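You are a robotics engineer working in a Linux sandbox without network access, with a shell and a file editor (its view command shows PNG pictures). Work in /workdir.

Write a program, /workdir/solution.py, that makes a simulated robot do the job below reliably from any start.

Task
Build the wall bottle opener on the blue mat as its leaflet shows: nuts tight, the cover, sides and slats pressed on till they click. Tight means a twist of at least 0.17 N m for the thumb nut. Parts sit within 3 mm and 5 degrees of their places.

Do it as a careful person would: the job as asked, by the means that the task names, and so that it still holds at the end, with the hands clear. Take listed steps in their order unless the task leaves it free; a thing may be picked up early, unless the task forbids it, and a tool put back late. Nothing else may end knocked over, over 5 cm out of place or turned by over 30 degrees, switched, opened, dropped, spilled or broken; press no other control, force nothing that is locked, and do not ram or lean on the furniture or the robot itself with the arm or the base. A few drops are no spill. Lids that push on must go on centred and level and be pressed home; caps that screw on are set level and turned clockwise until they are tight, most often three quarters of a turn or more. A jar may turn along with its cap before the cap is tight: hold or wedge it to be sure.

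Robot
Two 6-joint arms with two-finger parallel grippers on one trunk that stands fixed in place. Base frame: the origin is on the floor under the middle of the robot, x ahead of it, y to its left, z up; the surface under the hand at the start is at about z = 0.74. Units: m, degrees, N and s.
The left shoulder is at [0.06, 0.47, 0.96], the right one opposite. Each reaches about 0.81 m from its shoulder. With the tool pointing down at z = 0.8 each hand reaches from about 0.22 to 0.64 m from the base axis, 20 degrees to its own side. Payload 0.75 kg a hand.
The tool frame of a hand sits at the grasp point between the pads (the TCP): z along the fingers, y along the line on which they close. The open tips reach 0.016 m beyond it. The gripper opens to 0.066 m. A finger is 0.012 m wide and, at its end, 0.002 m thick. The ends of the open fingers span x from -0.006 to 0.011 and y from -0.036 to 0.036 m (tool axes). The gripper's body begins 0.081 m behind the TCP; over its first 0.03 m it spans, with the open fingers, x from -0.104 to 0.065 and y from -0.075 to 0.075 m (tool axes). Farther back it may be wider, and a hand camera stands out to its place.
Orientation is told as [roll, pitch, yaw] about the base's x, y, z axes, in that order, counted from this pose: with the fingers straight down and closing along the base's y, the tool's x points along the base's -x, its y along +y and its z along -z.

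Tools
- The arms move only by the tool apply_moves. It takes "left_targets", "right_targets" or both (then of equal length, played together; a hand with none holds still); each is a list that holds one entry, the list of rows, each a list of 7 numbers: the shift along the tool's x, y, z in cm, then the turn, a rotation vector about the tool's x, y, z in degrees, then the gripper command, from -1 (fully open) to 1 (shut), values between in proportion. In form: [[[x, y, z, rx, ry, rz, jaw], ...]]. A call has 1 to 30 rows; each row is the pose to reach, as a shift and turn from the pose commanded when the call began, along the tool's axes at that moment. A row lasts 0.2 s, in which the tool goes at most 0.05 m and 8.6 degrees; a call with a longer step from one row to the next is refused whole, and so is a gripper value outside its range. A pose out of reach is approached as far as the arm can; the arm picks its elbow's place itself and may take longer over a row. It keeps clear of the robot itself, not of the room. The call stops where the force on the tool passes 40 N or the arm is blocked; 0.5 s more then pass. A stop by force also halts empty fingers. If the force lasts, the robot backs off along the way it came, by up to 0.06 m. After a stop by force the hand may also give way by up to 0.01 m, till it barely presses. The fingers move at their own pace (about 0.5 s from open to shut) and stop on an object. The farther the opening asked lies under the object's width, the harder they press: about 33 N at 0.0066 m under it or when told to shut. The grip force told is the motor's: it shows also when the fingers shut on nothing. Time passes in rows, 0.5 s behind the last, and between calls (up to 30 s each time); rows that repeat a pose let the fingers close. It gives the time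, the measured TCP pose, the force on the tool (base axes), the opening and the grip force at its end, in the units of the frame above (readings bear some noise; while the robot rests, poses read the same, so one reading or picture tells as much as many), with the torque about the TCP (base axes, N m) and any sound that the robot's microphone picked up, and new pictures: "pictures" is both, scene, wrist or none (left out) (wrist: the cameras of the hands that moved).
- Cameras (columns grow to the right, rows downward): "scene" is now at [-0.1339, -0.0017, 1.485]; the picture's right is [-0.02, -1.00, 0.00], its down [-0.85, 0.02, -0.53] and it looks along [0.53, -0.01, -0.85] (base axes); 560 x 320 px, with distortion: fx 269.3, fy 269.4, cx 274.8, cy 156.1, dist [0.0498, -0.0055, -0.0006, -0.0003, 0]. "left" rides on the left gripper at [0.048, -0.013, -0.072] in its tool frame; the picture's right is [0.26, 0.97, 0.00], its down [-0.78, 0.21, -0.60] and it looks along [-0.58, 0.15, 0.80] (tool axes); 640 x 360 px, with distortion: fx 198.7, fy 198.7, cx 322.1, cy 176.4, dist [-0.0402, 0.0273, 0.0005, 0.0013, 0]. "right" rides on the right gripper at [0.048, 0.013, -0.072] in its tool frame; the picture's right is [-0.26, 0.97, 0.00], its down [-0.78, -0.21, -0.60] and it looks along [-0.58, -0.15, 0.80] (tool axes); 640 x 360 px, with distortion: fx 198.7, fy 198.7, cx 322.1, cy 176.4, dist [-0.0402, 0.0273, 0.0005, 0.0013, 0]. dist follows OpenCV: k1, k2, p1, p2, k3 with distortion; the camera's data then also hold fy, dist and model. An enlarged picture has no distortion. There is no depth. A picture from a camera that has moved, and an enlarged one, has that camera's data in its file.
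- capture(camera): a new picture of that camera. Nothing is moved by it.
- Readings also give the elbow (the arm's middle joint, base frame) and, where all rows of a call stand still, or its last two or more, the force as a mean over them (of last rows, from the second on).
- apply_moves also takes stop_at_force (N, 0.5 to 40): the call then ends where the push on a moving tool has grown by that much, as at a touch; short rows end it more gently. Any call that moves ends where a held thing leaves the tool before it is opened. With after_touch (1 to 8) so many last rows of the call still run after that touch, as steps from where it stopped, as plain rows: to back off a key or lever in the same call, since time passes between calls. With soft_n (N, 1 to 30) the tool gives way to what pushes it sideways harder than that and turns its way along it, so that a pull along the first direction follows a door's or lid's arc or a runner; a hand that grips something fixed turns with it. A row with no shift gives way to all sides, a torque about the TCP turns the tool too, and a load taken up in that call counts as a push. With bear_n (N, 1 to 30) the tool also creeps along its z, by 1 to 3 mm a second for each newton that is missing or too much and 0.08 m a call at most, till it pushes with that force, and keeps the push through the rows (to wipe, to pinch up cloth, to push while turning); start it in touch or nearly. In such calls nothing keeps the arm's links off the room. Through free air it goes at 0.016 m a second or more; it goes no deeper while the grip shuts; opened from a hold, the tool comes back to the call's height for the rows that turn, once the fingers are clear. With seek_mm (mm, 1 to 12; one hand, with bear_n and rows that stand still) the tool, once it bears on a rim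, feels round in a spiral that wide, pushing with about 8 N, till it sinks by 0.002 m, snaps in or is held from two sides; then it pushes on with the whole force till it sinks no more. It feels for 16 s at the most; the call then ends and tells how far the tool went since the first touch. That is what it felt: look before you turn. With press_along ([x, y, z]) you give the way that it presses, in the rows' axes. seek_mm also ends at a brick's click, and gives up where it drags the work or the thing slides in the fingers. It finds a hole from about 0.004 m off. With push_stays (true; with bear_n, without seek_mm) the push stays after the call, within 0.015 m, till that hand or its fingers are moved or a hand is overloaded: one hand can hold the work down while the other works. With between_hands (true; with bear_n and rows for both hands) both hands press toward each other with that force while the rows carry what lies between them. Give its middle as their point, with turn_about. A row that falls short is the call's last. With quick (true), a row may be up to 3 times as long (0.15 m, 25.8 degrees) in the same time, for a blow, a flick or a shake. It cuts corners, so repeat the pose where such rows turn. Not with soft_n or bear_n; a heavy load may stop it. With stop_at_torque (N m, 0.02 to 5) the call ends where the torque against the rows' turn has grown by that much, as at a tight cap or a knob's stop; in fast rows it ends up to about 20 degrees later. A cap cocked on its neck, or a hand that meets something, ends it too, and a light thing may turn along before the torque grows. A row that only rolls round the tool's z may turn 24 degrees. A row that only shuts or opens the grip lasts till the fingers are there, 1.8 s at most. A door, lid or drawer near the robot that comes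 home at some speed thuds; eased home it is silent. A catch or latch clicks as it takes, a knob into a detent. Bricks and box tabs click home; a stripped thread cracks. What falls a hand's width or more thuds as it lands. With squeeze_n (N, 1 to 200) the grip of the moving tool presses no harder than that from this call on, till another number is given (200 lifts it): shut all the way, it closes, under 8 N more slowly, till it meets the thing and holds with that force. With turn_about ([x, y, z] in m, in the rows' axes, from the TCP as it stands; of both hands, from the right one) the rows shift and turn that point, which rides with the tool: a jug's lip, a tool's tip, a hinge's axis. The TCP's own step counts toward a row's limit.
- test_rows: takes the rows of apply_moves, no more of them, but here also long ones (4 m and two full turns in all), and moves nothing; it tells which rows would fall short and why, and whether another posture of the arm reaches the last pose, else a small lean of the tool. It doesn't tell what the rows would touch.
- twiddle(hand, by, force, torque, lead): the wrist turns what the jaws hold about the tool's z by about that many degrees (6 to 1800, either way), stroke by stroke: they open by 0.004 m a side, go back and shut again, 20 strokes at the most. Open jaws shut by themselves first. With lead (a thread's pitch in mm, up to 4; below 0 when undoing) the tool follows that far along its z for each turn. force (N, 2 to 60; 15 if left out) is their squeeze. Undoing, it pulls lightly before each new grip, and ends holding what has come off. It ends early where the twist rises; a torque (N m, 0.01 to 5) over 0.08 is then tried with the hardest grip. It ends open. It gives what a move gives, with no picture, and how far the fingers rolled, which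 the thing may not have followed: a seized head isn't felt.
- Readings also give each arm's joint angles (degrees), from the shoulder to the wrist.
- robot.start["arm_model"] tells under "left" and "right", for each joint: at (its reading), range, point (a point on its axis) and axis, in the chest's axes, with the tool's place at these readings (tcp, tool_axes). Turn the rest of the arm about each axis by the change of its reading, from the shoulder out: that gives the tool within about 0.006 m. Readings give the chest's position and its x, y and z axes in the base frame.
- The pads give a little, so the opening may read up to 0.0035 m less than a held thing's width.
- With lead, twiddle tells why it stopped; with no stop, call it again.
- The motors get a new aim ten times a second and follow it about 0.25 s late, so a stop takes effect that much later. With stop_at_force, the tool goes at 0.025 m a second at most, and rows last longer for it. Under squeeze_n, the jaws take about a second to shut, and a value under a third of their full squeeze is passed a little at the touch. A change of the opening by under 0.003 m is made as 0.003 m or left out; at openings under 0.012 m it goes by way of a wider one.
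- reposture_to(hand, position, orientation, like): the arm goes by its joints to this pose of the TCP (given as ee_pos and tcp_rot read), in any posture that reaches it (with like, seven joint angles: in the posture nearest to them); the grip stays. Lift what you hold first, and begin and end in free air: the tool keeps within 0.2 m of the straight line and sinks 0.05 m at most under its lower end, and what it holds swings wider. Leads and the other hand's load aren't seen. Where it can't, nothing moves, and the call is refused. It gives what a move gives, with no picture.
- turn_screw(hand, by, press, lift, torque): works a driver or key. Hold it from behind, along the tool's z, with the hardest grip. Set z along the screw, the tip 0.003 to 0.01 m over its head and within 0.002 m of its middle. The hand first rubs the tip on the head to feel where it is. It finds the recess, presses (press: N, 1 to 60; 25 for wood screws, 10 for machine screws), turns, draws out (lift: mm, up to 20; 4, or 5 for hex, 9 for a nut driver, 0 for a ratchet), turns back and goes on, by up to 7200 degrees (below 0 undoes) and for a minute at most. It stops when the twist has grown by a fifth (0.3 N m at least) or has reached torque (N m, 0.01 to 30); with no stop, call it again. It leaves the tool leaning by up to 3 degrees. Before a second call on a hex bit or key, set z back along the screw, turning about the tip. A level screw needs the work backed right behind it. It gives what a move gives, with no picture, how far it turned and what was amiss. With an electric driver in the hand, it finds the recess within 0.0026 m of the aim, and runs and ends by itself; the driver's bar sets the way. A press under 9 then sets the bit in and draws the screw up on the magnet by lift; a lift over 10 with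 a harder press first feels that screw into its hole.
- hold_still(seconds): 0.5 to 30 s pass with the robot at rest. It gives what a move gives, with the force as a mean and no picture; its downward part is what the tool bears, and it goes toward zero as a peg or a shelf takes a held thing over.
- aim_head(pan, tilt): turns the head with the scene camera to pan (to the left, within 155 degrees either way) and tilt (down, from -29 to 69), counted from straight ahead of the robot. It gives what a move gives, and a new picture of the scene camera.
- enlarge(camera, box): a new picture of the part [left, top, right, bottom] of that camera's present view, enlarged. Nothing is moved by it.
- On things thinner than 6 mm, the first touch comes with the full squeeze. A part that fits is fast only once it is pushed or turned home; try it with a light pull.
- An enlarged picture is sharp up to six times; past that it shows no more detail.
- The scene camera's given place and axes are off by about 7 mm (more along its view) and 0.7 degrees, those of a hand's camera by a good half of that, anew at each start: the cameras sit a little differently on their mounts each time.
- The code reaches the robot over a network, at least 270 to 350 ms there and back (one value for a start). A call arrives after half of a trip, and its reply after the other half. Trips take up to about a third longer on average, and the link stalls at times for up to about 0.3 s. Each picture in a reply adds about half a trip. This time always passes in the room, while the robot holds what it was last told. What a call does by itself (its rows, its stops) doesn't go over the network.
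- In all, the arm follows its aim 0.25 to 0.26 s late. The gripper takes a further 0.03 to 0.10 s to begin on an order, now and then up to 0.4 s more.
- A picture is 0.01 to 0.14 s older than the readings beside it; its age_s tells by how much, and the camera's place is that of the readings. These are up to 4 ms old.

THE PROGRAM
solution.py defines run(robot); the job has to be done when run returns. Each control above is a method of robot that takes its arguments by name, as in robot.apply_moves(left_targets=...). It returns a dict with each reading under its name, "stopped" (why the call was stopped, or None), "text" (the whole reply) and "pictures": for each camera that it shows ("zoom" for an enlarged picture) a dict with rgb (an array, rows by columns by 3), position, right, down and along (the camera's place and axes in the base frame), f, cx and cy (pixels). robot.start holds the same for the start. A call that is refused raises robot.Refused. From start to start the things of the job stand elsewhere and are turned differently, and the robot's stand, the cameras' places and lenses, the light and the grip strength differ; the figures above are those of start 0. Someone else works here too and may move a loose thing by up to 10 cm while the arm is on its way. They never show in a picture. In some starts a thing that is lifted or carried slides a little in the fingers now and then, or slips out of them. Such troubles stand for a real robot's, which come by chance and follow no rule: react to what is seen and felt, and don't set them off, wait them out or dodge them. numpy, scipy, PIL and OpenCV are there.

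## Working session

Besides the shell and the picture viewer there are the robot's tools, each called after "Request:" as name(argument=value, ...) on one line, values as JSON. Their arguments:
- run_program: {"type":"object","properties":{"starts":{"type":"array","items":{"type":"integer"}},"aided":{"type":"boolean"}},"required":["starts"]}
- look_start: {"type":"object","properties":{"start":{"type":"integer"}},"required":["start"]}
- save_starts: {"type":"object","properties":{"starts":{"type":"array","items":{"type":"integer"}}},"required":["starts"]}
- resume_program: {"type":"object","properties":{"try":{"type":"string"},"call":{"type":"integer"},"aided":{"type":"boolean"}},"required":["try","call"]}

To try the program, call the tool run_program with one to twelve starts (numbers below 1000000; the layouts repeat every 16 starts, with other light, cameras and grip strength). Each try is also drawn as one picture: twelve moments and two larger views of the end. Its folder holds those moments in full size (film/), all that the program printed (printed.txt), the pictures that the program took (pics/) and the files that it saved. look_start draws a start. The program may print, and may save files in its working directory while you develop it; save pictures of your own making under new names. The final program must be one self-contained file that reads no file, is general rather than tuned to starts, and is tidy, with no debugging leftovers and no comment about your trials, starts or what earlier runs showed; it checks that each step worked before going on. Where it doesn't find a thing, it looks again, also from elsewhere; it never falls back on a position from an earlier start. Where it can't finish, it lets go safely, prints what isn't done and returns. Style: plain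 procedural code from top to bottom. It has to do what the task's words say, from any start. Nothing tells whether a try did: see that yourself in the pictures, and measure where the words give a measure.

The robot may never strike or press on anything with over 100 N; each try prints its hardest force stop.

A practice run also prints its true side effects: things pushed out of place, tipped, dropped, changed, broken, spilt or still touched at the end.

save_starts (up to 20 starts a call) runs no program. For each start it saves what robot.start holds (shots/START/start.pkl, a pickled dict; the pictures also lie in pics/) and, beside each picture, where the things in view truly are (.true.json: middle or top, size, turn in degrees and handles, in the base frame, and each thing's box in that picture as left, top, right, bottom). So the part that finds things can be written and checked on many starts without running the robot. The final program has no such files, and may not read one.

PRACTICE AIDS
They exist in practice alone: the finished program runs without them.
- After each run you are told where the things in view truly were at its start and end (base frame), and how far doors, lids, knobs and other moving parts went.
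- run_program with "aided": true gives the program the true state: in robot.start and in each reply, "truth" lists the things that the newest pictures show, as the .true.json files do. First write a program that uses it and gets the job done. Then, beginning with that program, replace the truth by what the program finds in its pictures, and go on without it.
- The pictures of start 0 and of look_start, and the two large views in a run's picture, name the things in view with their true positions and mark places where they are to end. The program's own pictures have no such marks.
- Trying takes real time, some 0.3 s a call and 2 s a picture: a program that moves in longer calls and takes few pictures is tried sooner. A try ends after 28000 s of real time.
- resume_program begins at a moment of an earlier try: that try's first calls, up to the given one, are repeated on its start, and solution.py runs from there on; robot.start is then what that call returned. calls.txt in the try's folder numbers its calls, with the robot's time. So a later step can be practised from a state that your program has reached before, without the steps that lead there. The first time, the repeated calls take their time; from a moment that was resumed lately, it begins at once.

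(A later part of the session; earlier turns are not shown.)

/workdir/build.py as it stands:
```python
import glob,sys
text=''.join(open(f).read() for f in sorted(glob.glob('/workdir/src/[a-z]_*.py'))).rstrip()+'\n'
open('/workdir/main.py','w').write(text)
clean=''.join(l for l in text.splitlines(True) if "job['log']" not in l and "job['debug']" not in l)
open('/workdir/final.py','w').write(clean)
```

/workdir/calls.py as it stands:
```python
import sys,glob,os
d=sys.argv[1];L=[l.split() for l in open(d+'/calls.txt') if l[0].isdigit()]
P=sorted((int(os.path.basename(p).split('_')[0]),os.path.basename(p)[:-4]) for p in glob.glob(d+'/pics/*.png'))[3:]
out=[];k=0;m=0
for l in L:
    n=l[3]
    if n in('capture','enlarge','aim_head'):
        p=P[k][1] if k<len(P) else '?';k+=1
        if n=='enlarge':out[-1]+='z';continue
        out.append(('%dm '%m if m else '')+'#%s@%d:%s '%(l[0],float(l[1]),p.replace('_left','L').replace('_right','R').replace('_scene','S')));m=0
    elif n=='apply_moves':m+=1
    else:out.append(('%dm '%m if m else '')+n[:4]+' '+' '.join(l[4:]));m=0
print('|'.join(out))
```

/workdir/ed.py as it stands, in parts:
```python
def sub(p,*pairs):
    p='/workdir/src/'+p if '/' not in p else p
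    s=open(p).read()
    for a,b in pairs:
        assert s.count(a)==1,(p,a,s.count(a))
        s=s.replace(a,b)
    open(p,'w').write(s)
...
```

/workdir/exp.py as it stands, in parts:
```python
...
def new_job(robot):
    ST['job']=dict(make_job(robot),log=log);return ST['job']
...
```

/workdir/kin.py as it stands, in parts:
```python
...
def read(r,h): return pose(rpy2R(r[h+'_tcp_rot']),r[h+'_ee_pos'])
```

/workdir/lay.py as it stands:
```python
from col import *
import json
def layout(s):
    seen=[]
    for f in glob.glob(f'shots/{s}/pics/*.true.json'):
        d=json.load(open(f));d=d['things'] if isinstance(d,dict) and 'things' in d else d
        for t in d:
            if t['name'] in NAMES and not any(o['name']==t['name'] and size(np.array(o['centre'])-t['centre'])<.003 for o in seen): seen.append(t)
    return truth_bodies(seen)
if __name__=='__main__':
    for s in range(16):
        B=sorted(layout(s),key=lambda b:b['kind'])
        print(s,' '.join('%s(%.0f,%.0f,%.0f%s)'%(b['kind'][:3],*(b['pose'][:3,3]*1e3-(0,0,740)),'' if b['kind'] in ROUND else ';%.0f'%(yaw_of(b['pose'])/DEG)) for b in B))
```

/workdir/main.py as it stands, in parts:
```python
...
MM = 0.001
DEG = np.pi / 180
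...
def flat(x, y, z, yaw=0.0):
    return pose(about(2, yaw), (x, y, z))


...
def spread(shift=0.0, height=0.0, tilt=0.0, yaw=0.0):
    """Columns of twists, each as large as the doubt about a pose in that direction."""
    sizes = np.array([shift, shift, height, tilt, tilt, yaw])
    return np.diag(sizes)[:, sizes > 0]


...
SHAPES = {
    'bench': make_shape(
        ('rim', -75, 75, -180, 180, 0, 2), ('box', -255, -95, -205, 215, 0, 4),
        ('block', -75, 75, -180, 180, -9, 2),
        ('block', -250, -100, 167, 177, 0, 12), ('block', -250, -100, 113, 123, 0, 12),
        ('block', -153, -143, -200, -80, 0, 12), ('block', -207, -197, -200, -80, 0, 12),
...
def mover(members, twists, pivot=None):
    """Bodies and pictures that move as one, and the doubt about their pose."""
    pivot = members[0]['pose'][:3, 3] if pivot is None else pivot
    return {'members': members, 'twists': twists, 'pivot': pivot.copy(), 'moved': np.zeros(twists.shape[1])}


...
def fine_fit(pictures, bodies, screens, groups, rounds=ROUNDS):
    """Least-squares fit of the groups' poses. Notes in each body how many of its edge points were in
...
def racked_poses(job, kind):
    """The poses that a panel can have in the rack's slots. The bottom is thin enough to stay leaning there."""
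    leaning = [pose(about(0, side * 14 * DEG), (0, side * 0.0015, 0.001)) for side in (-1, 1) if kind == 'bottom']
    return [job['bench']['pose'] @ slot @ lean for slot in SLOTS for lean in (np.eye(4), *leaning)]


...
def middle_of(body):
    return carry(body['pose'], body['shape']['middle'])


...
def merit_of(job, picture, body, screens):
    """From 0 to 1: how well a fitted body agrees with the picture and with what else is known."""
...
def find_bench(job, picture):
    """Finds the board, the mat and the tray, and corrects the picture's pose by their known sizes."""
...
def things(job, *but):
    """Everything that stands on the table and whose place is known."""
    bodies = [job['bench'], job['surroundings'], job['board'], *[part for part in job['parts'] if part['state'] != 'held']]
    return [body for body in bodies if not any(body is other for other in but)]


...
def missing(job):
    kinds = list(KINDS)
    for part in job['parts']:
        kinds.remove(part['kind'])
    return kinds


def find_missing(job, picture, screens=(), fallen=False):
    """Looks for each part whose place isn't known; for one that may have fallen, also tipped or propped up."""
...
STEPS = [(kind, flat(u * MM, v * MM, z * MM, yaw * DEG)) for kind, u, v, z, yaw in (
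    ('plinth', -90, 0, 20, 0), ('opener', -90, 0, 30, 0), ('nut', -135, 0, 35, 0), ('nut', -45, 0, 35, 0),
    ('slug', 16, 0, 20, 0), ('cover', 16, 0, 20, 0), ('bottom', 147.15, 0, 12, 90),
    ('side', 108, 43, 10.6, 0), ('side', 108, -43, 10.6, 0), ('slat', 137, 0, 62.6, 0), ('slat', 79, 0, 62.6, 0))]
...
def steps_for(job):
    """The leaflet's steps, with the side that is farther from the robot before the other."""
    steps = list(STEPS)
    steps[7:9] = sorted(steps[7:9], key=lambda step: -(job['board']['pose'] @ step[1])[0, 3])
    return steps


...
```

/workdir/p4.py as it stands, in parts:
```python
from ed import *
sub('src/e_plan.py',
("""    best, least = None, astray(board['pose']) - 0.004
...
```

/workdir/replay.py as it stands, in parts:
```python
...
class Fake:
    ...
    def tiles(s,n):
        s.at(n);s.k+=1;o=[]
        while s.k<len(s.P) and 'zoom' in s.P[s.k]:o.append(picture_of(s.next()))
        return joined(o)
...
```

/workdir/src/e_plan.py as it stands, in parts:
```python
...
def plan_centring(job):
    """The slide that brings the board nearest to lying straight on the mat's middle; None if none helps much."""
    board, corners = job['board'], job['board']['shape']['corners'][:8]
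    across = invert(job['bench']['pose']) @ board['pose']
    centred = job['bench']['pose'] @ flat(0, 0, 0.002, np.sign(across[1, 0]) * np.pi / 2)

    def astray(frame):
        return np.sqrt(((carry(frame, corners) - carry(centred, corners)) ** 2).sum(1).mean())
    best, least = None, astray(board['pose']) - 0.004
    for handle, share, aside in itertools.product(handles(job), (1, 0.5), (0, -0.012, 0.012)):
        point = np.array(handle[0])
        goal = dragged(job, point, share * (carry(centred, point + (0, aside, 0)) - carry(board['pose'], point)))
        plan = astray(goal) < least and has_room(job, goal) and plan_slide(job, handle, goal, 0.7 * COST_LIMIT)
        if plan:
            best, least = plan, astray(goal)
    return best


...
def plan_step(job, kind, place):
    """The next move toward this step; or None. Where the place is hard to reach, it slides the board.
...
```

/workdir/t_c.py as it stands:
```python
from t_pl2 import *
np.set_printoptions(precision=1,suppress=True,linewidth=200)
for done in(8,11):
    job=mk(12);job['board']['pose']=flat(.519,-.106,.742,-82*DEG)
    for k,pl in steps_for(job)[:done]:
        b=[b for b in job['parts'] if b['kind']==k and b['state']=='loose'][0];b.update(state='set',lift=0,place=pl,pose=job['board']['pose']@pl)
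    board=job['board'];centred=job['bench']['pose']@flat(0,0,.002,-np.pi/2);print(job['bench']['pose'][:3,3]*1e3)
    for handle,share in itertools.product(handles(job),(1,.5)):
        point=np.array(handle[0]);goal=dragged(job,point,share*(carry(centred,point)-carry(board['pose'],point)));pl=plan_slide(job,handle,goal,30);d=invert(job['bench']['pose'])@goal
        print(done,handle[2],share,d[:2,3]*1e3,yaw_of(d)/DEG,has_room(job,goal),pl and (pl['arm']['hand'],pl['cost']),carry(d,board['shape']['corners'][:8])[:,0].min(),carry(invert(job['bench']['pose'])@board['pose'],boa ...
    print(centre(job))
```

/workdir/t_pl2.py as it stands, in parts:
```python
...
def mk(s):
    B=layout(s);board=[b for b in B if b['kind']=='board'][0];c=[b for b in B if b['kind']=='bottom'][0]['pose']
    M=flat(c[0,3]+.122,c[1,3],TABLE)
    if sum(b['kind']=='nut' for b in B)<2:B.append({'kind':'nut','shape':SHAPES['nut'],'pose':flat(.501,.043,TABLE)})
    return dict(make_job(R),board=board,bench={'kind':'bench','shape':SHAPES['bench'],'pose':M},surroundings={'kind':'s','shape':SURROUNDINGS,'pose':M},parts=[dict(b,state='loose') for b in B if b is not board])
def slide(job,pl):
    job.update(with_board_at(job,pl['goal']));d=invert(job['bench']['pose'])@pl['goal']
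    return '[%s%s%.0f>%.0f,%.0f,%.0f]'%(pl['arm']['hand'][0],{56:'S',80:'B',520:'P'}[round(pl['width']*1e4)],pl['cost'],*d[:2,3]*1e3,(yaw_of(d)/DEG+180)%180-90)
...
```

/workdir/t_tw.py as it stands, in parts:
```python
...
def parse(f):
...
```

```bash
cd /workdir; export PYTHONPATH=.:$PYTHONPATH OMP_NUM_THREADS=1; cat > p5.py <<'E'
from ed import *
sub('src/e_plan.py',
("""        if plan:
            best, least = plan, astray(goal)
""","""        if plan and astray(goal) + plan['cost'] * MM < least:
            best, least = plan, astray(goal) + plan['cost'] * MM
"""))
E
python3 p5.py; python3 build.py; python3 t_c.py | grep '^\[[lr]\|^$'; cat > t_room.py <<'E'
from t_pl2 import *
np.set_printoptions(precision=1,suppress=True,linewidth=200)
for lay,done,kind,x,y,z,yaw in((0,9,'slat',-.074,-.1,.002,0),(0,9,'slat',.074,-.1,.002,0),(0,1,'opener',.078,.08,.002,90),(0,1,'opener',-.078,.12,.004,90),(0,4,'slug',-.067,.0,.002,0),(9,1,'opener',-.078,.12,.004,90)):
    job=mk(lay);job['board']['pose']=job['bench']['pose']@flat(0,0,.002,-90*DEG)
    for k,pl in steps_for(job)[:done]:
        b=[b for b in job['parts'] if b['kind']==k and b['state']=='loose'][0];b.update(state='set',lift=0,place=pl,pose=job['board']['pose']@pl)
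    L=[b for b in job['parts'] if b['kind']==kind and b['state']=='loose'];job['parts']=[b for b in job['parts'] if not any(b is o for o in L[1:])];L[0]['pose']=job['bench']['pose']@flat(x,y,z,yaw*DEG)
    t=time.time();o=''
    for i in range(3):
        pl=plan_step(job,*steps_for(job)[done])
        if pl and pl['move']=='slide':o+=slide(job,pl)
        else:o+=str(pl and (pl['move'],round(pl['cost'],1)));break
    print(kind,x,y,o,'%.0fs'%(time.time()-t))
E
python3 t_room.py & python3 t_pl2.py 10 12 4; wait
```

```text
[lP5>-11,-23,6][rB0>-14,-1,5]
[lP5>-11,-23,6][lP7>-8,-11,5]
10 r9 Rr9 RRr1~4 r1~3 r4 Rl1 l0 l1 [rP6>-5,-0,3][lB0>1,0,1]l0 l1 Rl2 40s
slat -0.074 -0.1 None 5s
slat 0.074 -0.1 None 0s
opener 0.078 0.08 None 0s
opener -0.078 0.12 [lP2>10,0,-3]('rest', np.float64(6.8)) 24s
slug -0.067 0.0 ('fit', np.float64(2.6)) 1s
opener -0.078 0.12 [lP4>10,0,-3]('rest', np.float64(8.0)) 26s
12 [rS1>9,-53,1]r6 Rr6 Rl3~2 r1~3 r1 r0 r0 r0 [rB0>3,-0,-1]r0 r0 r0 46s
4 [lS1>-28,-3,2]l2 l3 Rl2~3 l1~3 r2 r1 r0 r5 r0 r0 r1 21s
```

```bash
cd /workdir; for s in 144 145 147 149 151 152 156 157 158; do echo "== $s $(tail -1 runs/046_start$s/calls.txt)"; python3 calls.py runs/046_start$s | tr '|' '\n' | awk 'NR>14{if($0~/S z/||$0~/^(19|2[0-9]|3[0-9]|4[0-9])m/){printf "%s << %s; ",$0,p};p=$0}'; echo; done
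```

```text
== 144 698 1255.0 s apply_moves
24m #576@1054:630R  << 2m #551@1018:605R ; 20m #601@1099:656L  << 3m #580@1067:634L ; 
== 145 725 1248.0 s apply_moves
20m #210@386:245L z << 18m #188@344:221L z; 2m #415@757:463S zzzz << 8m repo ; 23m #599@1063:653L  << 1m #575@1028:628L ; 
== 147 640 1163.0 s apply_moves

== 149 736 1369.1 s apply_moves

== 151 772 1367.4 s apply_moves
20m #646@1164:701R  << 3m #625@1133:679R ; 
== 152 703 1211.2 s apply_moves
28m #294@514:334L z << 2m #264@474:303L z; 
== 156 884 1529.3 s apply_moves
33m #72@138:087R  << 1m #38@89:046R ; 1m #628@1136:680S zzzz << 1m #625@1126:677R z; 37m #876@1515:933R z << 2m #837@1461:893R z; 
== 157 783 1454.8 s apply_moves
2m #431@834:482S zzzz << 6m repo ; 
== 158 700 1316.6 s apply_moves
2m #514@1012:567S zzzz << 2m #510@1004:563R z; 
```

```bash
cd /workdir; export PYTHONPATH=.:$PYTHONPATH OMP_NUM_THREADS=1; cat > t_reg.py <<'E'
from replay import *
for d in sys.argv[1:]:
    r=Fake(d);job=new_job(r);p=r.tiles(4);ok=find_bench(job,p);main.find_missing(job,p);b=[b for b in job['parts'] if b['kind']=='bottom']
    ms=[]
    for f in racked_poses(job,'bottom')[6:]:
        t=dict(kind='bottom',shape=SHAPES['bottom'],pose=f);S=things(job,*b);fine_fit([p],[t],S,[mover([t],spread(.004,.001,0,3*DEG),middle_of(t))]);ms.append('%.2f'%merit_of(job,p,t,S))
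    print(d[-3:],ok,missing(job),[round(np.degrees(np.arccos(min(1,x['pose'][2,2])))) for x in b],ms,flush=True)
E
(python3 t_reg.py runs/046_* & python3 t_reg.py runs/043_*; wait); cat > t_lean.py <<'E'
from t_pl2 import *
for lay in(15,0,9,10,12):
  for side in(7,8):
    job=mk(lay);job['board']['pose']=job['bench']['pose']@flat(0,0,.002,(90 if lay==10 else -90)*DEG)
    for k,pl in steps_for(job)[:6]:
        b=[b for b in job['parts'] if b['kind']==k and b['state']=='loose'][0];b.update(state='set',lift=0,place=pl,pose=job['board']['pose']@pl)
    [b for b in job['parts'] if b['kind']=='bottom'][0]['pose']=racked_poses(job,'bottom')[side];pl=plan_step(job,*STEPS[6]);print(lay,side,pl and(pl['move'],round(pl['cost'],1)),end='; ')
E
python3 t_lean.py
```

```text
144 True [] [0] ['0.87', '0.54', '0.56']
128 True [] [0] ['0.88', '0.55', '0.59']
130 True [] [0] ['0.87', '0.60', '0.64']
145 True [] [0] ['0.86', '0.57', '0.62']
147 True [] [0] ['0.88', '0.60', '0.58']
132 True [] [0] ['0.90', '0.65', '0.66']
149 True [] [0] ['0.85', '0.61', '0.61']
133 True [] [0] ['0.88', '0.57', '0.60']
151 True [] [0] ['0.84', '0.58', '0.64']
134 True [] [0] ['0.90', '0.61', '0.61']
152 True [] [0] ['0.86', '0.54', '0.59']
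136 True [] [0] ['0.87', '0.56', '0.55']
153 True [] [0] ['0.86', '0.56', '0.63']
138 True [] [0] ['0.89', '0.55', '0.57']
154 True [] [0] ['0.87', '0.55', '0.58']
139 True [] [0] ['0.86', '0.57', '0.54']
156 True [] [0] ['0.85', '0.58', '0.54']
140 True [] [0] ['0.86', '0.63', '0.53']
157 True [] [0] ['0.89', '0.56', '0.57']
141 True [] [0] ['0.88', '0.56', '0.59']
158 True [] [0] ['0.89', '0.58', '0.58']
142 True [] [0] ['0.87', '0.57', '0.56']
159 True [] [0] ['0.88', '0.54', '0.57']
143 True [] [0] ['0.89', '0.52', '0.61']
15 7 ('fit', np.float64(1.8)); 15 8 ('fit', np.float64(0.8)); 0 7 ('fit', np.float64(2.0)); 0 8 ('fit', np.float64(1.5)); 9 7 ('fit', np.float64(3.3)); 9 8 ('rest', np.float64(5.8)); 10 7 ('fit', np.float64(1.8)); 10 8 ('fit', np.float64(0.7)); 12 7 ('fit', np.float64(1.8)); 12 8 ('fit', np.float64(0.6)); 
```

```bash
cd /workdir; export PYTHONPATH=.:$PYTHONPATH OMP_NUM_THREADS=1; python3 build.py; diff final_046.py final.py; cmp solution.py final_046.py && echo "solution is 046"; ls runs | tail -3; python3 -m pyflakes final.py 2>&1 | head
```

```text
487c487
< AREA = np.array([[-0.30, -0.28], [0.18, 0.32]])
---
> AREA = np.array([[-0.30, -0.28], [0.2, 0.32]])
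606a607,612
> def racked_poses(job, kind):
>     """The poses that a panel can have in the rack's slots. The bottom is thin enough to stay leaning there."""
>     leaning = [pose(about(0, side * 14 * DEG), (0, side * 0.0015, 0.001)) for side in (-1, 1) if kind == 'bottom']
>     return [job['bench']['pose'] @ slot @ lean for slot in SLOTS for lean in (np.eye(4), *leaning)]
> 
> 
709c715
<         bodies += [{'kind': kind, 'shape': SHAPES[kind], 'pose': job['bench']['pose'] @ slot} for slot in SLOTS]
---
>         bodies += [{'kind': kind, 'shape': SHAPES[kind], 'pose': frame} for frame in racked_poses(job, kind)]
1083c1089,1090
<     A fallen round part may be approached from any side, or be taken by its ends.
---
>     The heavy opener tips in the fingers if it is held far from its middle. A fallen round part may be
>     approached from any side, or be taken by its ends.
1090c1097,1098
<         costs = [lean_cost(lean) + (np.hypot(*point[:2]) / 28) ** 2 + 0.5 * (point[2] - points[0][2]) for point, _, lean in rows]
---
>         lever = 19 if part['kind'] == 'opener' else 28
>         costs = [lean_cost(lean) + (np.hypot(*point[:2]) / lever) ** 2 + 0.5 * (point[2] - points[0][2]) for point, _, lean in rows]
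1176c1184
<     for handle, share in itertools.product(handles(job), (1, 0.5)):
---
>     for handle, share, aside in itertools.product(handles(job), (1, 0.5), (0, -0.012, 0.012)):
1178,1181c1186,1189
<         goal = dragged(job, point, share * (carry(centred, point) - carry(board['pose'], point)))
<         plan = astray(goal) < least and has_room(job, goal) and plan_slide(job, handle, goal, COST_LIMIT / 2)
<         if plan:
<             best, least = plan, astray(goal)
---
>         goal = dragged(job, point, share * (carry(centred, point + (0, aside, 0)) - carry(board['pose'], point)))
>         plan = astray(goal) < least and has_room(job, goal) and plan_slide(job, handle, goal, 0.7 * COST_LIMIT)
>         if plan and astray(goal) + plan['cost'] * MM < least:
>             best, least = plan, astray(goal) + plan['cost'] * MM
1184a1193,1205
> def plan_room(job, part):
>     """The slide of the board that makes room for the fingers round a part beside it; or None."""
>     shifts = sorted(itertools.product((0, -0.015, 0.015), (0, -0.025, 0.025)), key=size)[1:]
>     beside = distance(carry(part['pose'], part['shape']['corners']), [job['board']]).min() < 0.02
>     for shift, handle in itertools.product(shifts, handles(job)) if beside else []:
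>         goal = dragged(job, handle[0], np.array(shift))
>         then = with_board_at(job, goal)
>         plan = has_room(job, goal) and plan_slide(job, handle, goal)
>         if plan and plan_transfer(then, part, part['pose'], things(then, part), 0, 1.6 * COST_LIMIT):
>             return plan
>     return None
> 
> 
1195c1216
<         spots = [('bench', flat(x, 0.145, 0.012, yaw)) for x in (-0.22, -0.175, -0.13) for yaw in yaws]
---
>         spots = [('bench', flat(x, y, 0.012, yaw)) for x in (-0.22, -0.175, -0.13) for y in (0.145, 0.125) for yaw in yaws]
1288c1309
<     in the way at the place goes before any other.
---
>     in the way at the place goes before any other. After failures, more awkward moves are allowed.
1290c1311
<     parts = []
---
>     parts, limit = [], COST_LIMIT + job['failures'] / 2
1297a1319,1320
>             elif plan := not reached and plan_room(job, part):
>                 return plan
1300c1323
<     plans = sorted(filter(None, (plan_fit(job, part, place, COST_LIMIT) for part in parts)), key=lambda plan: plan['cost'])
---
>     plans = sorted(filter(None, (plan_fit(job, part, place, limit) for part in parts)), key=lambda plan: plan['cost'])
1303c1326
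<     best, limit = (plans[0], plans[0]['cost']) if plans else (None, COST_LIMIT)
---
>     best, limit = (plans[0], plans[0]['cost']) if plans else (None, limit)
1526a1550,1557
> def fit_racked(job, pictures, part, expected, screens):
>     """Finds a panel anew that is expected in a slot of the rack, however it leans or has slid there."""
>     frames = [frame for frame in racked_poses(job, part['kind']) if size(frame[:3, 3] - expected[:3, 3]) < 0.02]
>     for frame, slide in itertools.product(frames, (0, -0.006, 0.006)):
>         start = frame @ flat(slide, 0, 0)
>         fit_afresh(pictures, part, screens, [(start, 0.01)], spread(0.002, 0.001, 2 * DEG, DEG), start[:3, 3], rating(part))
> 
> 
1609a1641
>     expected = target and target['pose']
1615a1648,1649
>     if target is not None and target.get('state') == 'loose' and target['kind'] in SLOTTED and rating(target) < 0.6:
>         fit_racked(job, pictures, target, expected, [fingers, *things(job, target)])
1721c1755
<     picture = overview(job, carry(job['bench']['pose'], grid(*AREA, 0.04).reshape(-1, 3)))
---
>     picture = overview(job, carry(job['bench']['pose'], np.array(list(itertools.product(*AREA.T, (0, 0.025))))))
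1736c1770
<         picture = overview(job, np.array([(x, y, TABLE) for x in (0.23, 0.74) for y in (-0.34, 0.44)]))
---
>         picture = overview(job, np.array([(x, y, TABLE) for x in (0.23, 0.8) for y in (-0.34, 0.44)]))
1943c1977
<     """Brings the held part over its place, after a look from where it doesn't hide that place."""
---
>     """Brings the held part over its place, after a look from where it doesn't hide that place. It is levelled there first."""
1947c1981,1982
<     if not carry_to(job, arm, stud_view(job, arm, over) if part['kind'] in ('plinth', 'opener') else board['pose'] @ over):
---
>     view = stud_view(job, arm, over) if part['kind'] in ('plinth', 'opener') else board['pose'] @ over
>     if not carry_to(job, arm, view):
1948a1984,1985
>     if size(difference(part['pose'], view)[3:5]) > 3 * DEG:
>         move(arm, view @ invert(part['grip']))
solution is 046
046_start157
046_start158
046_start159
python3.13: No module named pyflakes
```

```bash
cd /workdir && cp final.py solution.py && cp final.py final_047.py && cp -r src src_047 && python3 -c "import ast;ast.parse(open('solution.py').read());print('ok')" && wc -l solution.py
```

```text
ok
2279 solution.py
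```

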